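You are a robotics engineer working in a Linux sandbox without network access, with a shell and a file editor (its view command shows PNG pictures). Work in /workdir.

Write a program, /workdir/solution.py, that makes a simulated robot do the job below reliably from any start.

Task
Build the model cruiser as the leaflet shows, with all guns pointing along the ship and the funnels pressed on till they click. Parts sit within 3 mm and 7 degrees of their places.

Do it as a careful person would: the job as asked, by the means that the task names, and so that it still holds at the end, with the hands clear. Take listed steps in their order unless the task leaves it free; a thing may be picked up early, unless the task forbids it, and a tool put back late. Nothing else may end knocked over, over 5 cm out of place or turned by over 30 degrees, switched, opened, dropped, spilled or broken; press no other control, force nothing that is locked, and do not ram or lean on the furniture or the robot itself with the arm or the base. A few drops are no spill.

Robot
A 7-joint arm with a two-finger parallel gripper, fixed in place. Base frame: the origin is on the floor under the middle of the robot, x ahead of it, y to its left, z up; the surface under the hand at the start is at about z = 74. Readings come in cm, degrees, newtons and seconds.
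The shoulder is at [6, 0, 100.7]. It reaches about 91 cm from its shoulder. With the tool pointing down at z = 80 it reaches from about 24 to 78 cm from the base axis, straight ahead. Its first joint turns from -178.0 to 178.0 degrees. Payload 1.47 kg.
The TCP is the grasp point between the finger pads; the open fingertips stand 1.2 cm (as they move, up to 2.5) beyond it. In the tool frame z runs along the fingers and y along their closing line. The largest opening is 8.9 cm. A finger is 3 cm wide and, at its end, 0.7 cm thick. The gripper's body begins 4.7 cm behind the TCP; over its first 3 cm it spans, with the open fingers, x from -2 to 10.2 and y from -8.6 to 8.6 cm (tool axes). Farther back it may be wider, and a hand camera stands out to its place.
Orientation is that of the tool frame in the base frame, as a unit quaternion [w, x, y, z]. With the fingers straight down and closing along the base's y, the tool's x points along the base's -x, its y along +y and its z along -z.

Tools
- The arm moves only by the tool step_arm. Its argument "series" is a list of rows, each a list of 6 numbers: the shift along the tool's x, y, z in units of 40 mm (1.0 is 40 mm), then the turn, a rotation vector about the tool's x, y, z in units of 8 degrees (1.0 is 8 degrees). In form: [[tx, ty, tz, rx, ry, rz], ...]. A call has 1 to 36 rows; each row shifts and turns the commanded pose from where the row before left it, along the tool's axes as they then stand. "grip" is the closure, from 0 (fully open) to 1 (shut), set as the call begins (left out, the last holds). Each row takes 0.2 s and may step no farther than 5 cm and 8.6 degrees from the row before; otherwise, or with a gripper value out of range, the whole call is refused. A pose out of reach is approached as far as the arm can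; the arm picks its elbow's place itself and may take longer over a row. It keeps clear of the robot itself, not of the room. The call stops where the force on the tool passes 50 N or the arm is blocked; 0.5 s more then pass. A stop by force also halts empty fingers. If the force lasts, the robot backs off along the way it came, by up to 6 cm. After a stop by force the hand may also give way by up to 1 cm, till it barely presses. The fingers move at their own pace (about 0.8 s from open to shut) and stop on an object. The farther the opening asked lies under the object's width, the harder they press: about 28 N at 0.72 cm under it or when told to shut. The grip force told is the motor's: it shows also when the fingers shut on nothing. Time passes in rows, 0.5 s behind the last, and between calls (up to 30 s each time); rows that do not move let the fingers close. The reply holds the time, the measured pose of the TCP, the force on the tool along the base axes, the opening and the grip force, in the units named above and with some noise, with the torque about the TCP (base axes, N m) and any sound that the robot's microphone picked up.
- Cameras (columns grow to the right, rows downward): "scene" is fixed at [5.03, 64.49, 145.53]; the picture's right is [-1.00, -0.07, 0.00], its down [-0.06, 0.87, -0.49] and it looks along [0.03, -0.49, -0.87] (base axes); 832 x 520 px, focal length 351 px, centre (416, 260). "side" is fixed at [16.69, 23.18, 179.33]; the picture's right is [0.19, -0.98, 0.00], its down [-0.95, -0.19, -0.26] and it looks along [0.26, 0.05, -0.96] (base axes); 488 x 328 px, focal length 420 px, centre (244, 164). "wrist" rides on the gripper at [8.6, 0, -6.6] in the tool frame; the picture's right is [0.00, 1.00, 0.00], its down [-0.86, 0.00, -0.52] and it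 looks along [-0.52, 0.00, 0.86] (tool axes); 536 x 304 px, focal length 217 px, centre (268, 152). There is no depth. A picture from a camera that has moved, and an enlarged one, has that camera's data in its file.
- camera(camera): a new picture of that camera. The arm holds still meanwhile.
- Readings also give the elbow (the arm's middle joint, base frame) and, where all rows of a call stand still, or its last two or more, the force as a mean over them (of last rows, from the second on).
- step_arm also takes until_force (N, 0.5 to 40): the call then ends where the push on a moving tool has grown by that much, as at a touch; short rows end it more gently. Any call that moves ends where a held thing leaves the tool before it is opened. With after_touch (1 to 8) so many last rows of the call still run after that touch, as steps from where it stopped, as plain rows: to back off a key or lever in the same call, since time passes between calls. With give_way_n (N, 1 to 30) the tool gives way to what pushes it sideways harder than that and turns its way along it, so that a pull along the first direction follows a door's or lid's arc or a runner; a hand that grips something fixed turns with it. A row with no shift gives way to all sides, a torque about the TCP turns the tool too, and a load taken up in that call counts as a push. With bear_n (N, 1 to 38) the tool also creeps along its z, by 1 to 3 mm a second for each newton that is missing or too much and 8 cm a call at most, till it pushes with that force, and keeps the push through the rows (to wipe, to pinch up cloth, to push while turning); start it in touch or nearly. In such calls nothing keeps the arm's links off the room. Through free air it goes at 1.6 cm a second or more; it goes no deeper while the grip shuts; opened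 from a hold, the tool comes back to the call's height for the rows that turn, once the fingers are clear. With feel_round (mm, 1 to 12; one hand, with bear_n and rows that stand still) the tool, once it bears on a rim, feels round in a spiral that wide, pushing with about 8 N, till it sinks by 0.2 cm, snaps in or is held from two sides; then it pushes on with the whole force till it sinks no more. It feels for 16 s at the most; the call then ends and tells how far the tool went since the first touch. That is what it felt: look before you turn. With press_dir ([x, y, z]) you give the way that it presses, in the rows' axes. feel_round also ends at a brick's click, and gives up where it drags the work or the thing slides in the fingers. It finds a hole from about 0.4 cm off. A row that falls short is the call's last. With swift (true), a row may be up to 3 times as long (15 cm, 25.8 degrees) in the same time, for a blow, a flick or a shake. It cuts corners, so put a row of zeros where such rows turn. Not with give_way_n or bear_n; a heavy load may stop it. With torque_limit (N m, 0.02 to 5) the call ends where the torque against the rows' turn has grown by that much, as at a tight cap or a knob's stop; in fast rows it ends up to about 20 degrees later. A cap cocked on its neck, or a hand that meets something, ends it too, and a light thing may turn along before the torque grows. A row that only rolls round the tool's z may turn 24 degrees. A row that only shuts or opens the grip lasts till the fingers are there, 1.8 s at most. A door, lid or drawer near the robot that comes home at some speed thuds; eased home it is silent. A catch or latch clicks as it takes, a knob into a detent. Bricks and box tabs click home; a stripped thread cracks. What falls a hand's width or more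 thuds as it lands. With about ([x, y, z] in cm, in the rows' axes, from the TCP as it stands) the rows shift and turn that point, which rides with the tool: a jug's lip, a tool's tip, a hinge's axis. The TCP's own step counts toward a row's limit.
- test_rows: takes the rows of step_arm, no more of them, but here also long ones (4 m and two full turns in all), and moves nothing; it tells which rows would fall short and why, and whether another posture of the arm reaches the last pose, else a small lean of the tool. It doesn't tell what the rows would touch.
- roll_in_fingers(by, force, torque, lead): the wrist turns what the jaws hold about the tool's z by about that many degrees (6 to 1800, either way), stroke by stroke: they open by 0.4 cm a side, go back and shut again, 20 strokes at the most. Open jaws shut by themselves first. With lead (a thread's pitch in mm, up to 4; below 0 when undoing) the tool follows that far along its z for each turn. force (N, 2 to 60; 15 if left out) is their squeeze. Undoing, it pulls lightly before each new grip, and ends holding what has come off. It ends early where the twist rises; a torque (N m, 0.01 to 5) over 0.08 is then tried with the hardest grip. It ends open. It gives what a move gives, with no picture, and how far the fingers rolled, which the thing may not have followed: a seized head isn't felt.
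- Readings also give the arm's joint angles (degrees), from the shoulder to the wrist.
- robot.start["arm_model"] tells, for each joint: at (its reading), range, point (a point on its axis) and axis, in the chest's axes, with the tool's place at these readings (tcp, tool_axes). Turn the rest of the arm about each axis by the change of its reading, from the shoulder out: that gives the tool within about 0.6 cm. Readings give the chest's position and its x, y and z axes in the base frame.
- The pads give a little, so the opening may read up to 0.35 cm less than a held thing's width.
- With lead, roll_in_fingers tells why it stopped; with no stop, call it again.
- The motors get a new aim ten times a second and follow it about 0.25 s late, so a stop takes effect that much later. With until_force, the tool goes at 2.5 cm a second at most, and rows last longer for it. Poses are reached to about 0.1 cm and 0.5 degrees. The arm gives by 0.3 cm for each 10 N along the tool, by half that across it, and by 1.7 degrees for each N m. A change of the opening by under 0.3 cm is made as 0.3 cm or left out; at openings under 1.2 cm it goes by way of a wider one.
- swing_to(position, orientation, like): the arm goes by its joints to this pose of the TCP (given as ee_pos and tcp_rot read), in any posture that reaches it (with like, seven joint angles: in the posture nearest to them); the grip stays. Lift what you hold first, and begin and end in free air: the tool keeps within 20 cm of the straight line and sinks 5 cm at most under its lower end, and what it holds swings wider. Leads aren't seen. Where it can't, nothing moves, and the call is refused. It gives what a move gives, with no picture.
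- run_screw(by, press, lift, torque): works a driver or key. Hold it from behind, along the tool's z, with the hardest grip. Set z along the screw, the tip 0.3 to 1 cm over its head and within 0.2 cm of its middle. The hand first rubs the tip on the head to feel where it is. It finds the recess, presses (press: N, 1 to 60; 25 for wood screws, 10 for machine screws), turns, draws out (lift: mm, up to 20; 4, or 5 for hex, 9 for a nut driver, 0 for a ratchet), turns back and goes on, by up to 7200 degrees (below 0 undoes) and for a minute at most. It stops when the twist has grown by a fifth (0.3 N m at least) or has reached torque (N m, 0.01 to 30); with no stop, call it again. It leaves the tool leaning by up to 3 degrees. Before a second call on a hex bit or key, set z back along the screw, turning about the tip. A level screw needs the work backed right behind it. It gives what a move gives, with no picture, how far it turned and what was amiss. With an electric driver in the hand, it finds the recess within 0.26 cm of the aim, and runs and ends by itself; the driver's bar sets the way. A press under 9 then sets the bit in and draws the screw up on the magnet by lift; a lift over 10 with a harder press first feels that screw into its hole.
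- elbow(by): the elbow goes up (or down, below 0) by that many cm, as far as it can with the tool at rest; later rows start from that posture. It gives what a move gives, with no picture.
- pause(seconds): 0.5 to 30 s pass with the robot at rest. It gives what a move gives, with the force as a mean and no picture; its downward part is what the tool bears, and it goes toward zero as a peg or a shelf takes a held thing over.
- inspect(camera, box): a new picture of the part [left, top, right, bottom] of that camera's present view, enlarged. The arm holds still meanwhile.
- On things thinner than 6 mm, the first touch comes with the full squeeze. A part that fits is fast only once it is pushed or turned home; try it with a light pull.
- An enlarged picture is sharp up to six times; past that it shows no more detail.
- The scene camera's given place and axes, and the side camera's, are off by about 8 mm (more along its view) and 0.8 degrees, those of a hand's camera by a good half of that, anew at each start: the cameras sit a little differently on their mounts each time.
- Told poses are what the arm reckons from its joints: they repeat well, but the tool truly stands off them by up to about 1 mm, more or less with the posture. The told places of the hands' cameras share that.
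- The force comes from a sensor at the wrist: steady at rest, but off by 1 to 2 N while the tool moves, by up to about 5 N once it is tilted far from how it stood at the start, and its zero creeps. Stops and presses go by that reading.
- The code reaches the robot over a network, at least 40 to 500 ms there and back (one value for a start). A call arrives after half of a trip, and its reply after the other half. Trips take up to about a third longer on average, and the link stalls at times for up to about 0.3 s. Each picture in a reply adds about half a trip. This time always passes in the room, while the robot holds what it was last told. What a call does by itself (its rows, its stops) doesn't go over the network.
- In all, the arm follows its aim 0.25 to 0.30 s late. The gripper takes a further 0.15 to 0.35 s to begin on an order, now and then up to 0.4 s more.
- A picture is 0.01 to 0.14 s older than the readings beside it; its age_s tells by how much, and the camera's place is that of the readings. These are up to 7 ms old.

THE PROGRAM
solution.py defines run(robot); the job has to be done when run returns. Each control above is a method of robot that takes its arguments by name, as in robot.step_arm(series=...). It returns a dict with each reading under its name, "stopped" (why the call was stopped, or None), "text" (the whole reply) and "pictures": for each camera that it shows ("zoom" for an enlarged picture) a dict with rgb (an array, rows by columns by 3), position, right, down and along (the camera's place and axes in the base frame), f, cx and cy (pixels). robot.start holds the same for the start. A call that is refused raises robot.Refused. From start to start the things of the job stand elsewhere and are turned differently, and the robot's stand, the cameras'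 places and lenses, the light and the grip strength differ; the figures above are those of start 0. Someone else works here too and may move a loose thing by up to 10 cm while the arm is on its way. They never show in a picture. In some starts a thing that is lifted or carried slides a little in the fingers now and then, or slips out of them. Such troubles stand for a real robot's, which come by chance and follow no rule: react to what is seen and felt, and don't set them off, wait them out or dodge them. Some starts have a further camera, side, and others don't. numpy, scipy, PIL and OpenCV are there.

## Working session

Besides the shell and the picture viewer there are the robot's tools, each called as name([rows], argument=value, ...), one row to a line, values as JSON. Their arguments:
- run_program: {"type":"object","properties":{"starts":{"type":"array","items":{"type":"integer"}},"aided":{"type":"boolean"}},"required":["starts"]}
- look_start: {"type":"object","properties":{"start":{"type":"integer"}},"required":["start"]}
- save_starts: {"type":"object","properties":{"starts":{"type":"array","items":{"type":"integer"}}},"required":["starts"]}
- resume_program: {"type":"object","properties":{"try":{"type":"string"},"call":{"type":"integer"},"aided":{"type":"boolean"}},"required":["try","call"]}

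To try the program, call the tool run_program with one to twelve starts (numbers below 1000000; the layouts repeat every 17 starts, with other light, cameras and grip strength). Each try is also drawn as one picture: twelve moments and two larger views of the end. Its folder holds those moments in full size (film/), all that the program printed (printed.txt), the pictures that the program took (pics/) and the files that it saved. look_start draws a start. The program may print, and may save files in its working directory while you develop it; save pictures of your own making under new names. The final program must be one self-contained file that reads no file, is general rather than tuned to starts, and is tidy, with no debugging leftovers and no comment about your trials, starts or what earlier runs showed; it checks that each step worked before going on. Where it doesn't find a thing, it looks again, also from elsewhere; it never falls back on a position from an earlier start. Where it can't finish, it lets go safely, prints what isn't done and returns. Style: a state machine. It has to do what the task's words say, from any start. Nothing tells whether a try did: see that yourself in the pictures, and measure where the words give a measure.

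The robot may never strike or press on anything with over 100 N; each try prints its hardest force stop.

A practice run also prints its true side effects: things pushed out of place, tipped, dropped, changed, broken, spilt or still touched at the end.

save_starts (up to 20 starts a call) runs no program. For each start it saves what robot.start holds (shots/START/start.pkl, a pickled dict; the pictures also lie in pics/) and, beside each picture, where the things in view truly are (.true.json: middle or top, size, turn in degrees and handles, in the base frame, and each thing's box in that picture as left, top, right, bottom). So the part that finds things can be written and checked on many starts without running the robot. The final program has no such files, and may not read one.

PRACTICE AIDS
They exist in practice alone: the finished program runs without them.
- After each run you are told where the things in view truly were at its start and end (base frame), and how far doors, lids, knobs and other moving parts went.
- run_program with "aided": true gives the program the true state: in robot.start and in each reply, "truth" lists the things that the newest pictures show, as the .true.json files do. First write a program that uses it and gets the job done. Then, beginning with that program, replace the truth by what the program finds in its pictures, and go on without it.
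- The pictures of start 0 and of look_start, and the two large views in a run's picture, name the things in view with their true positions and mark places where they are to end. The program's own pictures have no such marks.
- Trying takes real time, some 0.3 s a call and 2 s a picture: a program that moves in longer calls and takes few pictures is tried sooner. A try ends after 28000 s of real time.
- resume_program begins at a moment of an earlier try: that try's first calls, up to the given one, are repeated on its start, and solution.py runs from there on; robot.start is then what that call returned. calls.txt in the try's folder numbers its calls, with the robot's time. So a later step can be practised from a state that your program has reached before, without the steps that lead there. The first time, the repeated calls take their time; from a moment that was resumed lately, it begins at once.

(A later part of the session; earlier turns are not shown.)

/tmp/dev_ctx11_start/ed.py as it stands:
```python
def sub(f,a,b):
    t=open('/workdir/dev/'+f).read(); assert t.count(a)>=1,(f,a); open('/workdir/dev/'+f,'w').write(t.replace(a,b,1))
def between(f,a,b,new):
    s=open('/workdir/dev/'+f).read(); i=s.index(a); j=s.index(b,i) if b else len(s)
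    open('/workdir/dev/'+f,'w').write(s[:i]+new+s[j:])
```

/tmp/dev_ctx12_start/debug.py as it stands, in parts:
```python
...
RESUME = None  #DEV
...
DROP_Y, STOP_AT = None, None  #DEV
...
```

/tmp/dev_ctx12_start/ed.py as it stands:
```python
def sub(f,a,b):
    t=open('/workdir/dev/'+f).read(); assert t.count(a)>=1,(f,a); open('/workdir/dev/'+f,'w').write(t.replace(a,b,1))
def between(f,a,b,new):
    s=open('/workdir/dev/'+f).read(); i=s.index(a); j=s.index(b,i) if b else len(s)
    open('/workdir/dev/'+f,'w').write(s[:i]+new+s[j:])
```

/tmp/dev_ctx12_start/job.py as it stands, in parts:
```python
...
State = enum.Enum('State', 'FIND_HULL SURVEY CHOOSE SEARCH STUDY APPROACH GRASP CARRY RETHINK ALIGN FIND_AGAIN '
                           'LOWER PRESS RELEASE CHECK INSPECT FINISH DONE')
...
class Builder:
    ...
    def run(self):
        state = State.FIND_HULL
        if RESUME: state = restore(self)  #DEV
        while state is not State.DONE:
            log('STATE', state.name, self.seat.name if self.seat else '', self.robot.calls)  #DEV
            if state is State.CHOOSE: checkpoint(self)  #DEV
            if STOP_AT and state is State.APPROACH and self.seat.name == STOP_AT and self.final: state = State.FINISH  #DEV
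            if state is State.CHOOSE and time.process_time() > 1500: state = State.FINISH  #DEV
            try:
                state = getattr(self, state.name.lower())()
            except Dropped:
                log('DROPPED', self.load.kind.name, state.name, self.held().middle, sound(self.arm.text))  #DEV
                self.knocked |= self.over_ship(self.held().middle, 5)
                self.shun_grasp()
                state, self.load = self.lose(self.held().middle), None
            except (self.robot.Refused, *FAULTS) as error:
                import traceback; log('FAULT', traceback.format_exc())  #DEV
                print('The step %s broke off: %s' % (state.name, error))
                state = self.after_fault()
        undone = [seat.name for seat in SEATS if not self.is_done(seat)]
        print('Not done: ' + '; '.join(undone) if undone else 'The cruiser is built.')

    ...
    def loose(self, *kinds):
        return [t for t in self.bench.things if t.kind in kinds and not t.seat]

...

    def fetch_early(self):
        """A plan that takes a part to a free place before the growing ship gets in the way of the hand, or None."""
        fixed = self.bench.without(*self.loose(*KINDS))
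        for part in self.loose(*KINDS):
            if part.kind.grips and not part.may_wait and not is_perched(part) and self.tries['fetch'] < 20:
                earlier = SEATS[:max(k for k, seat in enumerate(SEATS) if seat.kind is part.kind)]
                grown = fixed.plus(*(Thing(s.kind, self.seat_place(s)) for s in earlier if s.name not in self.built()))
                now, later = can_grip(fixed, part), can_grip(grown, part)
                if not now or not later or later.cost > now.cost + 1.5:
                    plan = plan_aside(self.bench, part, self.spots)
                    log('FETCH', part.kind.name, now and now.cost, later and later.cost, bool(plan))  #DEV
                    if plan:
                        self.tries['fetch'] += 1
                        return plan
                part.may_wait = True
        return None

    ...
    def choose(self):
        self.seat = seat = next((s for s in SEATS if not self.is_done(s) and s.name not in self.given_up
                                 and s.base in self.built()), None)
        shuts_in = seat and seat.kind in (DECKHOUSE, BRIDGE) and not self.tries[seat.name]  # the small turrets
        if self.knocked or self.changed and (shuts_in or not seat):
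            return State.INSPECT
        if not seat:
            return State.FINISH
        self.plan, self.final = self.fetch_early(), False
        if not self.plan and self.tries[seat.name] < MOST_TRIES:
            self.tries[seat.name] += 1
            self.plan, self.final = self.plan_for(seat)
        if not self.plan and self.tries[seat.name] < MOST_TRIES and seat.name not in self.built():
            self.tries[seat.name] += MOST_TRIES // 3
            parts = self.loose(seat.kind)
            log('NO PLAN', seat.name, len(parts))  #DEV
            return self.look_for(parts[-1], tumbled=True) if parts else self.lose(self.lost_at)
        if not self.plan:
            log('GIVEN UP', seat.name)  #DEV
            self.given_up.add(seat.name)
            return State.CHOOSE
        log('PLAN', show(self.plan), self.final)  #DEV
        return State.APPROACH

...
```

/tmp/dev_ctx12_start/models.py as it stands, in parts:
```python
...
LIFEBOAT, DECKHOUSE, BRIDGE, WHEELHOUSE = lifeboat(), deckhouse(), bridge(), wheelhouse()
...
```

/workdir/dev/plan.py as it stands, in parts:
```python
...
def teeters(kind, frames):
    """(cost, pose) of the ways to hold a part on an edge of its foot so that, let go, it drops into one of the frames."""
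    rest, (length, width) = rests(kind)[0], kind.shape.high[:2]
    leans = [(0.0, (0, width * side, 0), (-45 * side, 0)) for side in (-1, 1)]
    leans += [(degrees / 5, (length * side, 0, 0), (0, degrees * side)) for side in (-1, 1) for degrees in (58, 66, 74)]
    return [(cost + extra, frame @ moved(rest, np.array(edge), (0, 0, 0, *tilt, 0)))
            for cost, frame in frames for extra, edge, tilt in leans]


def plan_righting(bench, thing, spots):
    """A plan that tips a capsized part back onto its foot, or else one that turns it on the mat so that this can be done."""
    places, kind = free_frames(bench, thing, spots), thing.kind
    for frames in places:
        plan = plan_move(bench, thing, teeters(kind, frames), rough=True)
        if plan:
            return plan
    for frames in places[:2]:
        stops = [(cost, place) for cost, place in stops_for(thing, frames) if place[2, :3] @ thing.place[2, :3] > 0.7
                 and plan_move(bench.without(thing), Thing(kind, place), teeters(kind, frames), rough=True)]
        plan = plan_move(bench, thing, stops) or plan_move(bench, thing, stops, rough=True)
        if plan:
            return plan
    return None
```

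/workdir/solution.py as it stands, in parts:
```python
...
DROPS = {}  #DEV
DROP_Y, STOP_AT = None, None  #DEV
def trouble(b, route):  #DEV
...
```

```bash
cd /workdir; cat dev/models.py; sed -n 95,241p dev/survey.py
```

```text
# ---------------------------------------------------------------- the kit
# A part's frame has its origin in the middle of its foot, z up and x toward the stern.

TABLE = 74.0
DECK = 7.0  # above the table

# Where the pads may close: the closing line's heading, its middle (x, y), the width there,
# the range of z that they may touch, and how much worse it is than the plainest grip.
# A rough grip is given in a frame of its own, and touches the part skew cm to either side of its line.
Grip = collections.namedtuple('Grip', 'heading middle width span cost skew frame', defaults=(0.0, np.eye(4)))

# The paints as logarithms against white: least and most lightness, red over green, blue over green.
# They hold for a top; a wall looks darker and warmer by WALL_SHADE. Of black, only the lightness counts.
PAINTS = {'white': (-0.7, 0.3, 0.03, -0.05), 'cream': (-0.8, 0.2, 0.11, -0.13), 'grey': (-1.3, -0.25, 0.07, 0.02),
          'wood': (-1.25, -0.2, 0.28, -0.37), 'yellow': (-1.35, -0.1, 0.36, -0.84), 'red': (-1.8, -0.5, 0.62, -0.38),
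          'black': (-4.0, -1.2, 0.0, 0.0)}
WALL_SHADE = np.array([-0.9, -0.5, 0.07, -0.1])


class Kind:
    """A sort of thing.

    folds: in how many turns about z it looks the same; lead: the height of what it goes onto;
    sides: the headings of the sides on which it can lie.
    """

    def __init__(self, name, shape, grips=(), folds=1, lead=0.0, sides=(0,)):
        self.name, self.shape, self.grips, self.folds, self.lead, self.sides = name, shape, grips, folds, lead, sides


def oval(a, b):
    points = circle(1.0, 16).round(9)
    return np.sign(points) * np.abs(points) ** 0.8 * (a, b)


def stud(a, b, low, high, chamfer, place=None):
    return Solid([(rectangle(a, b), 0), (rectangle(a, b), low), (rectangle(a - chamfer, b - chamfer), high)],
                 place, 'grey')


def peg(x, y, z=0.0):
    return lathe([(0.24, 0), (0.24, 0.4), (0.125, 0.6)], pose((x, y, z)), 'grey', 12)


def hole(outline):
    return mark(outline, 0, facing=-1, paint='black')


def all_round(width, span):
    return [Grip(a, (0, 0), width, span, 0.0) for a in range(0, 180, 15)]


def turret(name, a, b, height, guns, gun_height, mantlet, muzzle, slants):
    body, mouth = oval(a, b), gun_height + muzzle * math.sin(2 * DEG)
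    solids = [prism(body, 0, height, paint='grey')]
    for y in guns:
        gun = pose((0, y, gun_height), turn((0, 1, 0), -88))
        solids += [lathe([(0.3, a - 0.1), (0.24, mantlet)], gun, n=12),
                   lathe([(0.18, mantlet), (0.125, muzzle)], gun, n=12),
                   lathe([(0.21, 0), (0.21, 0.16)], pose((0.2, y, height)), 'grey', 12)]
    grips = [Grip(90, (0, 0), 2 * b, (0, height), 0.0),
             Grip(0, ((a - muzzle) / 2, 0), a + muzzle, (mouth - 0.22, mouth + 0.22), 6.0, 0.2)]
    for slant, cost in slants:
        width = np.ptp(body @ (math.sin(slant * DEG), math.cos(slant * DEG)))
        grips += [Grip(90 + side * slant, (0, 0), width, (0, height), cost) for side in (-1, 1)]
    return Kind(name, Shape(solids, [hole(circle(0.28, 12))]), grips, 1, 0.6, (0, 90, 270))


def lifeboat():
    quarter = [(2.66, 0), (2.13, 0.4), (1.46, 0.625), (0.71, 0.758)]
    rim = mirrored(quarter + [(0, 0.795)] + [(-x, y) for x, y in quarter[::-1]])
    solids = [prism(rim * (0.98, 0.985), 0, 1.08, paint='red'),
              Solid([(rim * (0.99, 1), 1.08), (rim, 1.19), (rim * (0.76, 0.06), 1.5)], paint='cream')]
    grips = [Grip(90, (0, 0), 1.6, (0, 1.2), 0.0), Grip(0, (0, 0), 5.3, (0, 1.2), 3.0)]
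    return Kind('lifeboat', Shape(solids, [hole(rectangle(0.95, 0.25))]), grips, 2, 0.4, (90,))


def deckhouse():
    def outline(inset):
        end = [(11.17 - inset, 0.55 - 0.3 * inset), (10.79 - 0.7 * inset, 1.25 - 0.65 * inset),
               (10.19 - 0.45 * inset, 1.94 - inset)]
        return mirrored(end + [(-x, y) for x, y in end[::-1]])

    solids = [prism(outline(0), 0, 2.19, paint='white', top='wood'),
              stud(0.7, 0.8, 0.35, 0.5, 0.1, pose((-8.6, 0, 2.19))),
              prism(rectangle(0.76, 0.9), 0, 0.56, pose((9.65, 0, 2.19)))]
    solids += [lathe([(0.69, 0), (0.69, 0.44), (0.58, 0.6)], pose((x, 0, 2.19)), 'grey') for x in FUNNEL_SEATS]
    grips = [Grip(90, (x, 0), 3.88, (0, 2.19), abs(x)) for x in (0, -4.7, 4.7)]
    grips += [Grip(90, (0, 0), 3.88, (1.4, 2.19), 1.0)]  # above the boats
    grips += [Grip(0, (x + 2.25, 0), 5.88, (2.25, 2.7), 7.0) for x in FUNNEL_SEATS[:2]]  # across two funnel stubs
    marks = [mark(outline(0.138), 2.19)] + [hole(circle(0.28, 12) + (x, 0)) for x in (-7, 8.5)]
    return Kind('deckhouse', Shape(solids, marks, 0.2), grips, 1, 0.6, (90, 270))


def bridge():
    def outline(inset):
        return mirrored([(1.6 - inset, 2.6 - inset), (-0.4 + 0.42 * inset, 2.6 - inset),
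                         (-1.9 + inset, 1.0 - 0.42 * inset)])

    solids = [prism(outline(0), 0, 1.59, paint='white', top='wood'), stud(0.4, 0.7, 0.35, 0.5, 0.1, pose((0, 0, 1.59)))]
    grips = [Grip(0, (-0.15, 0), 3.5, (0, 1.59), 0.0), Grip(90, (0.4, 0), 5.2, (0, 1.59), 0.3)]
    marks = [mark(outline(0.138), 1.59), mark(rectangle(0.73, 0.83), 0, facing=-1)]
    return Kind('bridge', Shape(solids, marks), grips, 1, 0.5, (0, 90, 137, 180, 223, 270))


def wheelhouse():
    solids = [prism(rectangle(1.0, 1.3), 0, 1.6, paint='red'),
              prism(rectangle(1.08, 1.38), 1.6, 1.7, paint='white')]
    grips = [Grip(0, (0, 0), 2.14, (0, 1.7), 0.0), Grip(90, (0, 0), 2.74, (0, 1.7), 0.2)]
    return Kind('wheelhouse', Shape(solids, [hole(rectangle(0.43, 0.73))]), grips, 2, 0.5, (0, 90))


def funnel():
    solids = [lathe([(1.2, 0), (1.2, 4.4)], paint='yellow', n=32),
              lathe([(1.24, 4.4), (1.24, 5.4)], paint='black', n=32)]
    marks = [mark(circle(0.73), 0, facing=-1), mark(circle(1.04), 5.4)]
    return Kind('funnel', Shape(solids, marks), all_round(2.4, (1.8, 4.0)), 24, 0.6)


def mast():
    solids = [lathe([(0.24, 0), (0.345, 0.2), (0.345, 8.2)], paint='yellow', n=16),
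              lathe([(0.19, 8.2), (0.19, 11.6), (0.07, 12.2)], paint='black', n=16)]
    return Kind('mast', Shape(solids), all_round(0.69, (5.8, 8.2)), 24, 1.6)


def lookout_tub():
    solids = [lathe([(0.77, 0), (1.1, 0.22), (1.1, 1.23)], paint='white')]
    marks = [mark(circle(0.235, 12), 1.0, paint='black'), hole(circle(0.235, 12))]
    return Kind('lookout tub', Shape(solids, marks), all_round(2.15, (0.22, 1.23)), 24, 4.0)


def hull():
    half = [(25.1, 0), (24.9, 0.55), (24.5, 1.02), (24, 1.43), (23, 2.02), (22, 2.47), (21, 2.82), (20, 3.13),
            (18, 3.58), (16, 3.91), (14, 4.15), (12, 4.33), (8, 4.53), (4, 4.61), (0, 4.62), (-4, 4.6),
            (-8, 4.47), (-10, 4.33), (-12, 4.14), (-14, 3.85), (-16, 3.47), (-18, 2.98), (-20, 2.36),
            (-21, 1.99), (-22, 1.58), (-23, 1.13), (-24, 0.62), (-25.1, 0)]
    solids = [prism(mirrored(half), -4.0, 0, paint='wood', seen=False), peg(-7, 0), peg(8.5, 0),
              prism(mirrored([(21, 2.82), (12, 4.33), (-8, 4.47), (-21, 1.99)]), -DECK, -4.0, seen=False),
              box((-21.85, -5.05, -DECK), (21.85, 5.05, 1.1 - DECK))]  # the stand, which bow and stern overhang
    marks = [mark(mirrored(half), 0)]
    for side in (-1, 1):
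        solids += [peg(-8, 3.3 * side), peg(8, 3.3 * side), peg(17.6 * side, 0, 0.4),
                   stud(0.9, 0.21, 0.28, 0.4, 0.1, pose((0, 3.4 * side, 0))),
                   lathe([(1.6, 0), (1.6, 0.4)], pose((17.6 * side, 0, 0)), 'white', 32),
                   lathe([(0.7, 0), (0.7, 1.6)], pose((13.1 * side, 0, 0)), 'yellow')]
        marks.append(mark(circle(0.365), 1.6, pose((13.1 * side, 0, 0))))
    return Kind('hull', Shape(solids, marks, 0.25))


def holder():
    solids = [prism(rectangle(2.1, 4.35), 0, 0.3), prism(rectangle(1.8, 4.0), 0.3, 2.5, paint='wood')]
    return Kind('mast holder', Shape(solids, spacing=0.2), folds=2)


FUNNEL_SEATS = (-3.5, 1.0, 5.5)
MAST_HOLES = (pose((0, -2.4, 0.4)), pose((0, 2.4, 0.4)))
SMALL_TURRET = turret('small turret', 1.1, 0.95, 1.45, [0], 0.85, 1.5, 3.2, [(28, 1.5)])
TWIN_TURRET = turret('twin turret', 1.9, 1.5, 1.67, [-0.55, 0.55], 0.96, 2.3, 5.19, [(26, 2.5)])
LIFEBOAT, DECKHOUSE, BRIDGE, WHEELHOUSE = lifeboat(), deckhouse(), bridge(), wheelhouse()
FUNNEL, MAST, TUB, HULL, HOLDER = funnel(), mast(), lookout_tub(), hull(), holder()
TURRETS = (SMALL_TURRET, TWIN_TURRET)

# A deckhouse on its side is taken by its foot and its deck, one that is upside down by an end.
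CAPSIZED_GRIPS = [Grip(90, (0, 1.1 * side), 2.19, (0.85, 1.94), 0.0, 0.0, pose(rotation=turn((1, 0, 0), 90 * side)))
                  for side in (-1, 1)] + [Grip(90, (8.8 * side, 0), 3.88, (0, 2.19), 2.0) for side in (-1, 1)]
KINDS = (DECKHOUSE, HOLDER, SMALL_TURRET, LIFEBOAT, TWIN_TURRET, BRIDGE, WHEELHOUSE, FUNNEL, MAST, TUB)

# The leaflet's steps: each seat is a kind of part, the seat or hull that it stands on, and where.
Seat = collections.namedtuple('Seat', 'name kind base offset')
SEATS = [
    Seat('fore small turret, port', SMALL_TURRET, 'hull', flat(-8, -3.3, 0)),
    Seat('fore small turret, starboard', SMALL_TURRET, 'hull', flat(-8, 3.3, 0)),
    Seat('aft small turret, port', SMALL_TURRET, 'hull', flat(8, -3.3, 0, 180)),
    Seat('aft small turret, starboard', SMALL_TURRET, 'hull', flat(8, 3.3, 0, 180)),
    Seat('port lifeboat', LIFEBOAT, 'hull', flat(0, -3.4, 0)),
    Seat('starboard lifeboat', LIFEBOAT, 'hull', flat(0, 3.4, 0)),
    Seat('fore twin turret', TWIN_TURRET, 'hull', flat(-17.6, 0, 0.4)),
    Seat('aft twin turret', TWIN_TURRET, 'hull', flat(17.6, 0, 0.4, 180)),
    Seat('deckhouse', DECKHOUSE, 'hull', flat(0, 0, 0)),
    Seat('bridge', BRIDGE, 'deckhouse', flat(-8.6, 0, 2.19)),
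    Seat('wheelhouse', WHEELHOUSE, 'bridge', flat(0, 0, 1.59)),
    Seat('fore funnel', FUNNEL, 'deckhouse', flat(FUNNEL_SEATS[0], 0, 2.19)),
    Seat('middle funnel', FUNNEL, 'deckhouse', flat(FUNNEL_SEATS[1], 0, 2.19)),
    Seat('aft funnel', FUNNEL, 'deckhouse', flat(FUNNEL_SEATS[2], 0, 2.19)),
    Seat('fore mast', MAST, 'hull', flat(-13.1, 0, 0)),
    Seat('aft mast', MAST, 'hull', flat(13.1, 0, 0)),
    Seat('fore lookout tub', TUB, 'fore mast', flat(0, 0, 8.2)),
    Seat('aft lookout tub', TUB, 'aft mast', flat(0, 0, 8.2)),
]


        obstacles.append(obstacle(edge, Solid(layers, seen=False)))

    before = shown & (np.abs(x) < 22) & (np.abs(y + 15) < 8)
    blueness = blue / green / np.median((blue / green)[before])
    other_mat = shown & (blueness > 1.45) & (red < green) & (x > 20)
    ends = straight_rim(other_mat.T, places.transpose(1, 0, 2))
    if ends is not None:
        edge = frame @ flat(*ends[1], 0, heading(ends[1] - ends[0]) - 90)
        obstacles.append(obstacle(edge, box((4, -38, 0), (12, 0, 2.8)), box((11, -42, 0), (35, 4, 14)),
                                  box((7, 4, 0), (35, 30, 28))))
    mat = ndimage.binary_closing(shown & (green > 1.1 * red) & (blueness < 1.25), iterations=6)
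    return obstacles, apply(frame, np.c_[places.reshape(-1, 2), 0 * x.ravel()][
        (ndimage.binary_erosion(mat, iterations=6) & (x % 2 == 0) & (y % 2 == 0)).ravel()])


@functools.lru_cache(None)
def rests(kind):
    """The poses in which a thing can lie on a level top with its middle over the origin; first as it is supplied."""
    lying = [turn((-math.sin(side * DEG), math.cos(side * DEG), 0), 90) for side in kind.sides]
    standing = [np.eye(3), turn((1, 0, 0), 180)]
    turns = {HOLDER: standing[:1], MAST: lying, FUNNEL: lying + standing}.get(kind, standing + lying)
    return [as_it_lies(Thing(kind, pose(rotation=rotation))) for rotation in turns]


def as_it_lies(thing):
    """A thing's pose, shifted to stand over the origin."""
    return shifted(thing.place, -np.r_[thing.middle[:2], lowest(thing.shape, thing.place)])


def as_supplied(thing):
    """Whether a thing is on the table the way up in which it came: a funnel lying, all else standing."""
    return abs(thing.place[2, 2] - (thing.kind is not FUNNEL)) < 0.02 and lowest(thing.shape, thing.place) < TABLE + 0.7


def is_perched(thing):
    """Whether a loose part has come to lie on another thing."""
    return lowest(thing.shape, thing.place) > TABLE + 1.3


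def is_capsized(thing):
    return thing.kind is DECKHOUSE and thing.place[2, 2] < 0.5


def turns_for(kind, rest):
    """Yaws that are close enough for no edge of the thing to slip between them."""
    radius = np.linalg.norm(apply(rest, kind.shape.corners)[:, :2], axis=1).max()
    span = 360 / kind.folds if abs(rest[2, 2]) > 0.99 else 360
    return np.linspace(0, span, int(math.ceil(span * radius / 28)), endpoint=False)


def finders_for(bench, views, tumbled):
    """A finder for each view and each level top that it shows: the table, and for tumbled things also the kit's."""
    tops, finders = [(on_table(bench.hull), WORK_AREA, None)], []
    tops += [(t.place @ pose(TOPS[t.kind] * UP), (t.shape.low[:2], t.shape.high[:2]), t)
             for t in bench.things if tumbled and t.kind in TOPS and t.place[2, 2] > 0.99]
    for (frame, area, owner), view in itertools.product(tops, views):
        grid = np.stack(np.meshgrid(*np.linspace(*area, 90).T, 0.0), -1).reshape(-1, 3)
        shown = grid[view.shows(apply(frame, grid)), :2]
        higher = [t for t in bench.without(owner).things if apply(t.place, t.shape.corners)[:, 2].max() > frame[2, 3]
                  and not (owner and t.kind is HULL and owner.middle[2] > TABLE + DECK)]
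        if len(shown) > 30:
            finders.append(Finder(view, frame, shown.min(0) - 3, shown.max(0) + 3, 8.0 if tumbled else 6.0, higher))
    return finders


def likely_places(bench, finders, kind, poses, count):
    """The likeliest poses of a kind of thing, each with the place of the camera that saw it so."""
    hits, chosen, known = [], [], bench.of_kind(kind)
    for finder, rest in itertools.product(finders, poses):
        for score, place in finder.best(kind.shape, rest, turns_for(kind, rest), min(count + 3, 7)):
            thing = Thing(kind, place)
            hits.append((score * (0.3 + bench.likeness(thing, [finder.view])), thing, finder.view.camera[:3, 3]))
    for _, thing, eye in sorted(hits, key=lambda hit: -hit[0]):
        new = (np.abs(thing.middle - t.middle).max() > 0.7 or angle(thing.place[2, :3], t.place[2, :3]) > 20
               for t, _ in chosen)
        if len(chosen) < count and all(new) and not any(np.linalg.norm(t.middle - thing.middle) < 1.0 for t in known):
            chosen.append((thing, eye))
    return chosen


def propped(bench, thing, eye):
    """Poses in which a thing would look much the same from the eye, but lean or lie on what is near it."""
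    ray, poses = (eye - thing.middle) / (eye - thing.middle)[2], []
    level = np.linalg.svd((apply(thing.place, thing.shape.corners) - thing.middle) * (1, 1, 0), full_matrices=False)[2]
    for tilt in [0 * UP] + [axis * degrees for axis in level[:2] for degrees in (-40, -20, 20, 40)]:
        place = moved(thing.place, thing.middle, np.r_[0, 0, 0, tilt])
        sunk = lowest(thing.shape, thing.place) - lowest(thing.shape, place)
        raised = (shifted(place, up * ray) for up in np.arange(sunk, 3.0, 0.3))
        poses += itertools.islice((T for T in raised if bench.bedding(Thing(thing.kind, T)) > -0.15), 1)
    return poses


def best_fit(bench, kind, starts, views, spread, reaches=(0.4, 0.25, 0.15)):
    """The fit with the most evidence from these starts and their half turns; a sunk or floating one scores less."""
    fits = []
    for start, half_turn in itertools.product(starts, (0, 180)):
        thing = Thing(kind, moved(start, Thing(kind, start).middle, (0, 0, 0, 0, 0, half_turn)))
        fit = bench.fit(thing, [view for view in views if view.shows(thing.middle, -40)], spread, reaches, Fit)
        gap = bench.bedding(fit.thing)
        fit.score *= math.exp(-0.5 * ((gap - np.clip(gap, -0.25, 0.7)) / 0.4) ** 2)
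        fits.append(fit)
    return max(fits, key=evidence)


def which_way_up(bench, thing, views):
    """The best fit of a thing in the place where it was found, as it seemed to lie or tipped over."""
    tips = [(0, 0, 0, degrees, 0, 0) for degrees in (0, 90, 180, 270)] + [(0, 0, 0, 0, 90, 0), (0, 0, 0, 0, 270, 0)]
    starts = [thing.place @ moved(np.eye(4), thing.shape.middle, tip) for tip in tips]
    return best_fit(bench, thing.kind, starts, views, ANYHOW, FINE[:4])


def candidates(bench, views, finders, kind, count, tumbled):
    """Fits for the likeliest places of a kind of thing."""
    poses = rests(kind) if tumbled else [] if kind is MAST else rests(kind)[:1]
    hits, fits = likely_places(bench, finders, kind, poses, count), []
    for thing, _ in hits:
        starts = [thing.place @ flat(0, 0, 0, swing) for swing in ((0, -18, 18) if kind is SMALL_TURRET else (0,))]
        fits.append(best_fit(bench, kind, starts, views, ANYHOW if tumbled else ON_TABLE))
    if tumbled and all(fit.score < 0.72 for fit in fits):
        for thing, eye in hits:
            starts = [thing.place] + propped(bench, thing, eye)
            fits.append(best_fit(bench, kind, starts, views, ANYHOW, (1.0, 0.6, 0.35, 0.2, 0.15)))
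    return fits


def find_things(bench, views, wanted, tumbled=False):
    """Adds to the bench as many of the wanted kinds as show clearly; tumbled ones may lie anyhow and on anything."""
    def accept(fits):
        for fit in sorted(fits, key=evidence, reverse=True):
            log('  cand', fit.thing.kind.name, fit.score, fit.match, evidence(fit), fit.thing.middle, fit.place[2, :3])  #DEV
            if fit.score > CLEARLY and fit.match > 0.58 * tumbled and fit.thing.kind in wanted \
                    and not bench.overlaps(fit.thing):
                wanted.remove(fit.thing.kind)
                bench.things.append(fit.thing)
                log('   found')  #DEV

    wanted, spare = list(wanted), 9 if tumbled else 3
    for group in [KINDS[:1], KINDS[1:2]] + [KINDS[2:]] * (1 if tumbled else 2):
        kinds = [kind for kind in group if kind in wanted]
        finders = finders_for(bench, views, tumbled) if kinds else []
        accept([fit for kind in kinds
                for fit in candidates(bench, views, finders, kind, wanted.count(kind) + spare, tumbled)])
        if HOLDER in group and MAST in wanted:
            for stand, bore in itertools.product(bench.of_kind(HOLDER), MAST_HOLES):
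                accept([bench.fit(Thing(MAST, stand.place @ bore), views, IN_HOLDER, (0.8, 0.4, 0.2))])
```

```bash
cd /workdir; python3 - <<'E'
exec(open('dev/ed.py').read())
sub('job.py',"""    def fetch_early(self):
""","""    def right_deckhouse(self):
        \"\"\"A plan toward putting a capsized deckhouse back on its foot, or None.\"\"\"
        part = next(filter(is_capsized, self.loose(DECKHOUSE)), None)
        self.tries['righting'] += part is not None
        return plan_righting(self.bench, part, self.spots) if part and self.tries['righting'] < 8 else None

    def fetch_early(self):
""")
sub('job.py',"self.tries['fetch'] < 20","self.tries['fetch'] < 10")
sub('job.py',"self.plan, self.final = self.fetch_early(), False","self.plan, self.final = self.right_deckhouse() or self.fetch_early(), False")
sub('job.py',"if state is State.CHOOSE and time.process_time() > 1500: state = State.FINISH  #DEV","if state is State.CHOOSE and (time.process_time() > 1500 or RESUME and STOP_AT and self.robot.calls > 200): state = State.FINISH  #DEV")
sub('plan.py','''"""(cost, pose) of the ways to hold a part on an edge of its foot so that, let go, it drops into one of the frames."""''','''"""(cost, pose) of the ways to hold a part on an edge of its foot so that, let go, it drops into a frame."""''')
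sub('plan.py','''"""A plan that tips a capsized part back onto its foot, or else one that turns it on the mat so that this can be done."""''','''"""A plan that tips a capsized part back onto its foot, or else turns it on the mat so that this can be done."""''')
E
dev/b; ls runs/039_start107 | head -50; dev/tl 039_start107 | head -30; head -20 runs/039_start107/calls.txt
```

```text
2480 ../solution.py
c0000.pkl
c0009.pkl
c0042.pkl
c0051.pkl
c0088.pkl
c0121.pkl
c0154.pkl
c0186.pkl
c0218.pkl
c0251.pkl
c0284.pkl
c0317.pkl
c0350.pkl
c0383.pkl
c0416.pkl
c0449.pkl
c0483.pkl
c0517.pkl
c0551.pkl
c0585.pkl
c0619.pkl
c0651.pkl
c0683.pkl
c0715.pkl
c0747.pkl
c0780.pkl
c0812.pkl
c0844.pkl
c0878.pkl
c0911.pkl
c0944.pkl
c0977.pkl
c1009.pkl
c1043.pkl
c1077.pkl
c1109.pkl
c1141.pkl
c1173.pkl
c1199.pkl
c1225.pkl
c1252.pkl
c1280.pkl
c1290.pkl
calls.txt
d001_inspect.pkl
d002_inspect.pkl
d003_inspect.pkl
d004_search.pkl
d005_study.pkl
d006_inspect.pkl
TROUBLE deckhouse 4 7 [ 1.52 -4.48 6.04]
DROPPED deckhouse CARRY [49.23 44.55 87.02] 
search c22 d4
IN SEAT? deckhouse 0.186 0.249 [ 0.06 -0.19 -0.14 -4.81 2.97 -0.45 -0.05] FOUND deckhouse 0.849 0.863 7.219 [38.4 34.56 76.04] [-0.01 1. 0.01]
PLAN deckhouse cost 20.0 [38.34 34.57 75.95] False seen 0.845 0.916
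search c69 d9
IN SEAT? deckhouse 0.112 0.188 [-0.07 -0.08 -0.09 -1.64 1.13 0.3 0.01] FOUND deckhouse 0.789 0.827 7.911 [40.06 34.88 75.93] [-0. 1. -0.]
PLAN deckhouse cost 20.2 [40.06 34.87 75.96] False seen 0.835 0.87
search c103 d11
IN SEAT? deckhouse 0.109 0.182 [-0.04 -0.06 -0.02 -1.29 1.11 -1.28 0.01] FOUND deckhouse 0.755 0.798 7.693 [39.85 34.85 75.83] [0.01 1. 0. ]
PLAN deckhouse cost 19.3 [39.87 34.84 75.86] False seen 0.814 0.853
search c136 d13
IN SEAT? deckhouse 0.12 0.198 [-0.05 -0.06 -0.05 -2.33 1.78 -0.33 0.02] FOUND deckhouse 0.748 0.791 7.577 [40. 34.87 75.86] [-0. 1. 0.01]
PLAN deckhouse cost 19.2 [39.99 34.84 75.85] False seen 0.83 0.863
search c168 d15
IN SEAT? deckhouse 0.124 0.205 [-0.05 -0.08 -0.04 -2.2 1.55 -0.28 0.02] FOUND deckhouse 0.738 0.779 7.411 [39.8 35. 75.86] [0. 1. 0.]
PLAN deckhouse cost 19.9 [39.77 34.98 75.94] False seen 0.795 0.821
search c200 d17
IN SEAT? deckhouse 0.115 0.194 [-0.05 -0.06 -0.04 -2.03 1.57 -0.73 0.01] FOUND deckhouse 0.743 0.784 7.503 [40.06 34.78 75.83] [0. 1. 0.01]
PLAN deckhouse cost 18.9 [40.03 34.78 75.91] False seen 0.79 0.825
search c233 d19
IN SEAT? deckhouse 0.12 0.202 [-0.08 -0.12 -0.05 -2.3 1.54 -0.1 0.01] FOUND deckhouse 0.733 0.778 7.338 [39.82 35. 75.86] [0. 1. 0.]
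PLAN deckhouse cost 20.1 [39.82 34.99 75.96] False seen 0.795 0.845
search c265 d21
IN SEAT? deckhouse 0.115 0.195 [-0.05 -0.07 -0.04 -1.73 1.25 -0.14 0.01] FOUND deckhouse 0.786 0.826 7.888 [40. 35.12 75.97] [0. 1. 0.]
PLAN deckhouse cost 19.7 [40.01 35.1 75.92] False seen 0.782 0.835
search c298 d23
IN SEAT? deckhouse 0.106 0.18 [-0.02 -0.05 -0.08 -0.37 0.44 1.83 -0. ] FOUND deckhouse 0.79 0.819 8.848 [39.85 34.53 75.94] [-0. 1. -0.]
PLAN deckhouse cost 22.3 [39.87 34.53 75.89] False seen 0.892 0.929
search c331 d25
1 8.1 s step_arm
2 9.2 s pause
3 9.3 s camera
4 13.4 s step_arm
5 14.4 s pause
6 14.5 s inspect
7 17.1 s step_arm
8 18.1 s pause
9 18.2 s inspect
10 21.5 s step_arm
11 22.6 s pause
12 22.7 s inspect
13 26.0 s step_arm
14 27.1 s pause
15 27.2 s inspect
16 29.5 s step_arm
17 31.1 s swing_to
18 34.1 s step_arm
19 35.2 s pause
20 35.3 s inspect
```

```bash
cd /workdir; dev/dy 038_start107 258 4.5; grep -n "^TROUBLE\|^DROP_Y" solution.py; wc -l runs/039_start107/calls.txt
```

```text
2480 ../solution.py
80:TROUBLE = 1  #DEV
82:DROP_Y, STOP_AT = 4.5, 'bridge'  #DEV
1550 runs/039_start107/calls.txt
```

resume_program(try="038_start107", call=258)

```text
start 107: the program ran to its end; ended at 690 s after 116 calls; force stops 0; side effects: none; picture: runs/040_start107/film.png
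truly, at the start (base frame, cm): cruiser hull middle [51.3, 48.8, 78.3], turned -45.0 degrees; small turret middle [32.6, 46.1, 74.7], turned -48.0 degrees; small turret middle [26.7, 67.9, 74.7], turned 46.0 degrees; small turret middle [45.5, 23.2, 74.7], turned 51.0 degrees; small turret middle [37.2, 27.9, 74.7], turned 11.0 degrees; twin turret middle [35.4, 78.5, 74.8], turned -140.0 degrees; lifeboat middle [19.4, 43.5, 74.7], turned 28.0 degrees; twin turret middle [30.0, 36.6, 74.8], turned 59.0 degrees; lifeboat middle [53.2, 9.9, 74.7], turned 168.0 degrees; deckhouse middle [43.8, 35.9, 75.4], turned -43.0 degrees; bridge middle [25.6, 56.1, 75.0], turned -71.0 degrees; wheelhouse middle [32.1, 54.5, 74.9], turned -21.0 degrees; mast middle [72.5, 25.3, 80.5], turned -29.0 degrees; lookout tub middle [49.3, 17.8, 74.6], turned 157.0 degrees; mast middle [74.8, 29.5, 80.5], turned -29.0 degrees; lookout tub middle [16.2, 47.9, 74.6], turned 82.0 degrees
truly, at the end (base frame, cm): cruiser hull middle [51.3, 48.8, 78.3], turned -45.0 degrees; small turret middle [42.6, 52.9, 81.7], turned -45.0 degrees; small turret middle [60.0, 44.8, 81.7], turned 136.0 degrees; small turret middle [47.2, 57.6, 81.7], turned -46.0 degrees; small turret middle [55.4, 40.1, 81.7], turned 135.0 degrees; twin turret middle [64.9, 35.2, 82.2], turned 135.0 degrees; lifeboat middle [53.7, 51.2, 81.7], turned -45.0 degrees; twin turret middle [37.7, 62.4, 82.2], turned -45.0 degrees; lifeboat middle [48.9, 46.4, 81.7], turned -45.0 degrees; deckhouse middle [51.3, 48.8, 82.4], turned -45.0 degrees; bridge middle [25.6, 56.1, 75.0], turned -71.0 degrees; wheelhouse middle [32.1, 54.5, 74.9], turned -21.0 degrees; mast middle [72.5, 25.3, 80.5], turned -29.0 degrees; lookout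 tub middle [49.3, 17.8, 74.6], turned 157.0 degrees; mast middle [74.8, 29.5, 80.5], turned -29.0 degrees; lookout tub middle [16.2, 47.9, 74.6], turned 82.0 degrees
Not done: bridge; wheelhouse; fore funnel; middle funnel; aft funnel; fore mast; aft mast; fore lookout tub; aft lookout tub
```

```bash
cd /workdir; dev/tl 040_start107; grep -n "PLAN\|GRIP\|DOWN\|STUDIED\|MISSED\|CHECK" runs/040_start107/log.txt | grep -v "turret\|lifeboat" | head -30
```

```text
TROUBLE deckhouse 4 7 [ 1.32 -4.46 5.97]
DROPPED deckhouse CARRY [49.14 44.58 87.05] 
search c52 d6
IN SEAT? deckhouse 0.197 0.263 [ 0.01 -0.09 -0.2 -4.86 3.09 -0.63 -0.07] FOUND deckhouse 0.785 0.81 9.757 [39.41 36.15 75.32] [-0. 0. 1.]
PLAN deckhouse cost 2.9 [39.46 36.11 75.33] True seen 0.845 0.878
SLID deckhouse [ 0.01 0.05 0.22 0.06 -0.1 -0.01]
PLAN bridge cost 0.1 [25.67 56.04 75.08] True
7
46:   5.2 PLAN deckhouse cost 1.3 w 3.9/5.6 lean 0 0 str 44.3 59.7 tw -93 -88 tilt 0.0 pad [0.  0.  3.8] at [43.8  35.8  75.43] True
59:   5.3 GRIP 3.89 3.88 22.5 [0.06 0.01 0.12]
95:  13.7 STUDIED deckhouse 0.773 0.798 [43.74 35.7  75.46] [-0.    0.02  1.  ]
97:  13.8 PLAN deckhouse cost 1.4 w 3.9/5.6 lean 1 0 str 43.8 59.7 tw 86 92 tilt 0.0 pad [0.  0.  3.8] at [43.74 35.7  75.46] True
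109:  13.9 GRIP 3.89 3.88 22.1 [ 0.01 -0.02  0.02]
147:  24.0 STUDIED deckhouse 0.79 0.819 [39.46 36.11 75.33] [-0.  0.  1.]
192:  26.9 PLAN deckhouse cost 2.9 w 3.9/5.6 lean 0 0 str 41.6 59.7 tw -79 -88 tilt 0.0 pad [0.  0.  3.8] at [39.46 36.11 75.33] True
205:  27.1 GRIP 3.89 3.88 21.9 [-0.01  0.04  0.03]
231:  28.8 DOWN 0.015 [-0.6 -0.1  3.9] False 
236:  28.8 STATE CHECK deckhouse 101
241:  29.6 CHECK deckhouse True 0.865 [ 0.01  0.   -0.05  0.05  0.03  0.02  0.01] [0.05 0.06]
274:  31.8 CHECK deckhouse True 0.878 [ 0.01  0.01 -0.05 -0.58  0.65 -0.02  0.02] [0.05 0.87]
292:  33.2 PLAN bridge cost 0.1 w 3.5/5.2 lean 0 0 str 51.8 60.7 tw 51 10 tilt 0.0 pad [-0.   0.2  2.8] at [25.67 56.04 75.08] True
```

View /workdir/runs/040_start107/film.png

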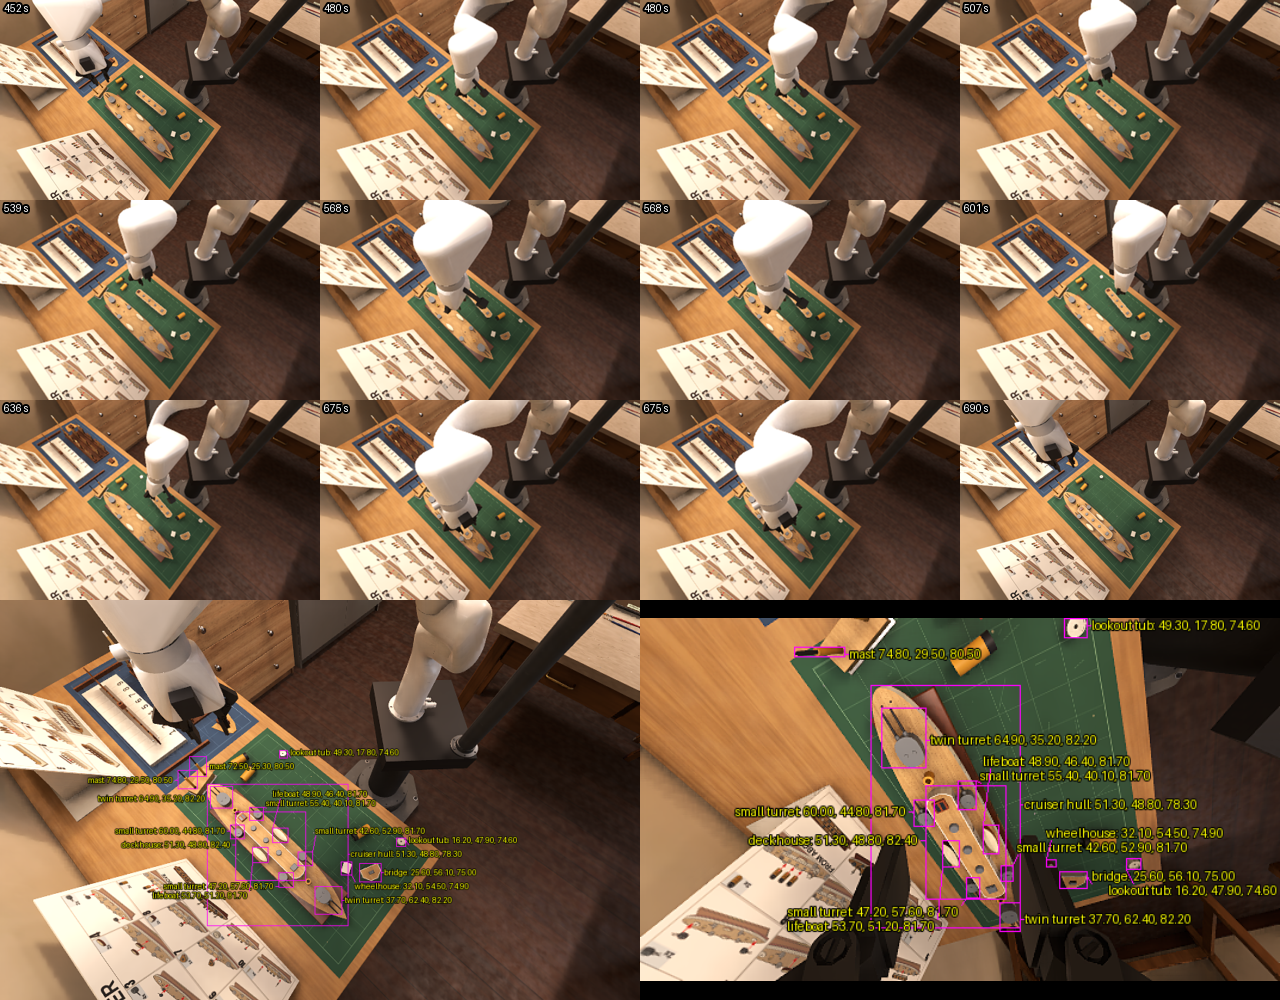

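```bash
cd /workdir; sed -n 46,66p runs/040_start107/log.txt | cut -c1-170; sed -n 256,262p runs/039_start107/calls.txt; sed -n 298,304p runs/039_start107/calls.txt; grep -n "STATE" runs/039_start107/log.txt | head -16; dev/rs 039_start107 51; sed -i "s/^DROP_Y, STOP_AT = None, None/DROP_Y, STOP_AT = None, 'bridge'/" solution.py; grep -n "^TROUBLE\|^DROP_Y" solution.py; sed -n 308,313p runs/039_start107/calls.txt
```

```text
   5.2 PLAN deckhouse cost 1.3 w 3.9/5.6 lean 0 0 str 44.3 59.7 tw -93 -88 tilt 0.0 pad [0.  0.  3.8] at [43.8  35.8  75.43] True
   5.2 STATE APPROACH deckhouse 9
   5.2    . [63.08 33.92 99.73] w 5.52 0.1 F [-0.1  0.3  0.6] j [25. 40.  2. 57. 14. 82. 94.]  
   5.2    . [43.71 35.72 91.27] w 5.52 0.1 F [-0.3  0.   0.6] j [ 15.  14.  30. 111.  -8.  57. -88.]  
   5.2    . [43.81 35.83 82.93] w 5.52 0.2 F [-0.4  0.2  0.5] j [ 18.  22.  28. 115. -14.  46. -83.]  
   5.2    . [43.81 35.82 82.95] w 5.52 0.1 F [-0.4  0.1  0.6] j [ 18.  22.  28. 116. -14.  46. -83.]  
   5.2    . [43.81 35.82 82.94] w 5.52 0.0 F [-0.4 -0.1  0.6] j [ 18.  22.  28. 116. -14.  46. -83.]  
   5.3 SEEN 0.835 0.869 [ 0.08  0.03 -0.08 -0.15 -0.11 -0.05  0.01]
   5.3    kept 9
   5.3 STATE GRASP deckhouse 15
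   5.3    . [43.85 35.77 80.3 ] w 5.52 0.0 F [-0.2  0.2  0.6] j [ 18.  25.  26. 116. -16.  42. -82.]  
   5.3    . [43.89 35.81 77.89] w 5.52 0.0 F [0.  0.1 0.7] j [ 20.  28.  25. 116. -19.  39. -80.]  
   5.3    . [43.9  35.78 77.92] w 3.89 22.5 F [-0.2 -0.1  1. ] j [ 19.  28.  25. 117. -18.  38. -81.]  
   5.3 GRIP 3.89 3.88 22.5 [0.06 0.01 0.12]
   5.3 LIFT [array([0. , 0. , 3.5])]
   5.3    . [43.89 35.77 80.85] w 2.99 0.2 F [0.  0.4 0.5] j [ 18.  24.  27. 116. -16.  43. -82.] stopped in row 5: the held thing left the tool; the commanded pose is no
   5.3 DROPPED deckhouse GRASP [43.87 35.81 78.28] 
   5.3 STATE SEARCH deckhouse 19
   5.3    . [41.35 37.38 95.11] w 3.13 0.1 F [0.2 0.2 0.5] j [ 15.  11.  34. 108.  -7.  62. -97.]  
   5.3    . [41.37 37.36 95.1 ] w 3.13 0.1 F [0.1 0.2 0.7] j [ 15.  11.  33. 108.  -7.  62. -97.]  
   5.4    . [ 41.4   37.36 105.99] w 3.13 0.0 F [-0.1  0.3  0.4] j [ 16.   9.  34.  93.  -5.  80. -99.]  
256 451.4 s step_arm
257 452.5 s pause
258 452.6 s inspect
259 453.7 s pause
260 456.6 s step_arm
261 457.6 s pause
262 457.9 s inspect
298 549.8 s inspect
299 557.3 s step_arm
300 558.4 s pause
301 558.5 s inspect
302 562.7 s step_arm
303 563.8 s pause
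304 563.9 s inspect
2:   0.8 STATE CHOOSE  0
3:   0.8 STATE INSPECT deckhouse 0
45:   3.6 STATE CHOOSE deckhouse 9
47:   6.0 STATE APPROACH deckhouse 9
55:   6.1 STATE GRASP deckhouse 15
62:   6.2 STATE CARRY deckhouse 19
68:   6.2 STATE SEARCH deckhouse 22
101:  27.6 STATE STUDY deckhouse 33
110:  28.7 STATE CHOOSE deckhouse 42
111:  28.7 STATE INSPECT deckhouse 42
153:  31.5 STATE CHOOSE deckhouse 51
156:  32.8 STATE APPROACH deckhouse 51
164:  32.9 STATE GRASP deckhouse 57
172:  32.9 STATE CARRY deckhouse 62
175:  33.1 STATE ALIGN deckhouse 64
176:  33.1 STATE LOWER deckhouse 64
2480 ../solution.py
80:TROUBLE = 0  #DEV
82:DROP_Y, STOP_AT = None, 'bridge'  #DEV
308 572.0 s step_arm
309 573.0 s pause
310 573.2 s inspect
311 577.7 s step_arm
312 585.8 s step_arm
313 586.8 s step_arm
```

resume_program(try="039_start107", call=310)

```text
start 107: the program ran to its end; ended at 780 s after 96 calls; force stops 0; side effects: none; picture: runs/041_start107/film.png
truly, at the start (base frame, cm): cruiser hull middle [51.3, 48.8, 78.3], turned -45.0 degrees; small turret middle [32.6, 46.1, 74.7], turned -48.0 degrees; small turret middle [26.7, 67.9, 74.7], turned 46.0 degrees; small turret middle [45.5, 23.2, 74.7], turned 51.0 degrees; small turret middle [37.2, 27.9, 74.7], turned 11.0 degrees; twin turret middle [35.4, 78.5, 74.8], turned -140.0 degrees; lifeboat middle [19.4, 43.5, 74.7], turned 28.0 degrees; twin turret middle [30.0, 36.6, 74.8], turned 59.0 degrees; lifeboat middle [53.2, 9.9, 74.7], turned 168.0 degrees; deckhouse middle [43.8, 35.9, 75.4], turned -43.0 degrees; bridge middle [25.6, 56.1, 75.0], turned -71.0 degrees; wheelhouse middle [32.1, 54.5, 74.9], turned -21.0 degrees; mast middle [72.5, 25.3, 80.5], turned -29.0 degrees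; lookout tub middle [49.3, 17.8, 74.6], turned 157.0 degrees; mast middle [74.8, 29.5, 80.5], turned -29.0 degrees; lookout tub middle [16.2, 47.9, 74.6], turned 82.0 degrees
truly, at the end (base frame, cm): cruiser hull middle [51.3, 48.8, 78.3], turned -45.0 degrees; small turret middle [42.6, 52.9, 81.7], turned -45.0 degrees; small turret middle [60.0, 44.8, 81.7], turned 136.0 degrees; small turret middle [47.2, 57.6, 81.7], turned -46.0 degrees; small turret middle [55.4, 40.1, 81.7], turned 135.0 degrees; twin turret middle [64.9, 35.2, 82.2], turned 135.0 degrees; lifeboat middle [53.7, 51.2, 81.7], turned -45.0 degrees; twin turret middle [37.7, 62.4, 82.2], turned -45.0 degrees; lifeboat middle [48.9, 46.4, 81.7], turned -45.0 degrees; deckhouse middle [51.3, 48.9, 82.4], turned -45.0 degrees; bridge middle [25.6, 56.1, 75.0], turned -71.0 degrees; wheelhouse middle [32.1, 54.5, 74.9], turned -21.0 degrees; mast middle [72.5, 25.3, 80.5], turned -29.0 degrees; lookout tub middle [49.3, 17.8, 74.6], turned 157.0 degrees; mast middle [74.8, 29.5, 80.5], turned -29.0 degrees; lookout tub middle [16.2, 47.9, 74.6], turned 82.0 degrees
Not done: bridge; wheelhouse; fore funnel; middle funnel; aft funnel; fore mast; aft mast; fore lookout tub; aft lookout tub
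```

```bash
cd /workdir; grep -n "PLAN\|GRIP\|DOWN\|STUDIED\|MISSED\|CHECK\|DROPPED\|found" runs/041_start107/log.txt | grep -v "turret\|lifeboat" | head -30
```

```text
3:   1.5 PLAN deckhouse cost 4.8 w 2.2/3.9 lean 17 48 str 41.5 59.5 tw -62 -96 tilt 45.0 pad [0.4 1.1 3.4] at [38.34 34.57 75.95] False
16:   1.7 GRIP 2.21 2.19 27.9 [ 0.02  0.02 -0.06]
24:   1.7 DOWN 0.049 [-0.3 -0.1  1.6] True 
40:   9.4    found
59:  10.6 STUDIED deckhouse 0.781 0.802 [39.72 34.48 75.47] [0.   0.01 1.  ]
61:  13.1 PLAN deckhouse cost 1.4 w 3.9/5.6 lean 0 0 str 40.5 59.7 tw -106 -88 tilt 0.0 pad [0.  0.  3.8] at [39.72 34.48 75.47] True
74:  13.2 GRIP 3.89 3.88 22.1 [-0.03 -0.    0.05]
77:  13.2 DROPPED deckhouse GRASP [39.69 34.49 78.88] 
88:  21.6    found
107:  22.7 STUDIED deckhouse 0.778 0.8 [39.68 34.44 75.42] [-0. -0.  1.]
109:  22.9 PLAN deckhouse cost 1.4 w 3.9/5.6 lean 0 0 str 40.7 59.7 tw 77 92 tilt 0.0 pad [0.  0.  3.8] at [39.68 34.44 75.42] True
121:  23.0 GRIP 3.84 3.88 22.7 [-0.   -0.03 -0.01]
146:  24.3 DOWN 0.013 [ 0.  -0.1  1.3] True 
150:  24.3 STATE CHECK deckhouse 82
155:  25.3 CHECK deckhouse True 0.877 [-0.    0.02 -0.06  0.67 -0.2  -0.01  0.01] [0.06 0.7 ]
187:  27.9 CHECK deckhouse True 0.875 [-0.01  0.02 -0.05 -0.46  0.73 -0.03  0.02] [0.06 0.86]
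205:  29.6 PLAN bridge cost 0.1 w 3.5/5.2 lean 0 0 str 51.8 60.7 tw 51 10 tilt 0.0 pad [-0.   0.2  2.8] at [25.67 56.04 75.08] True
```

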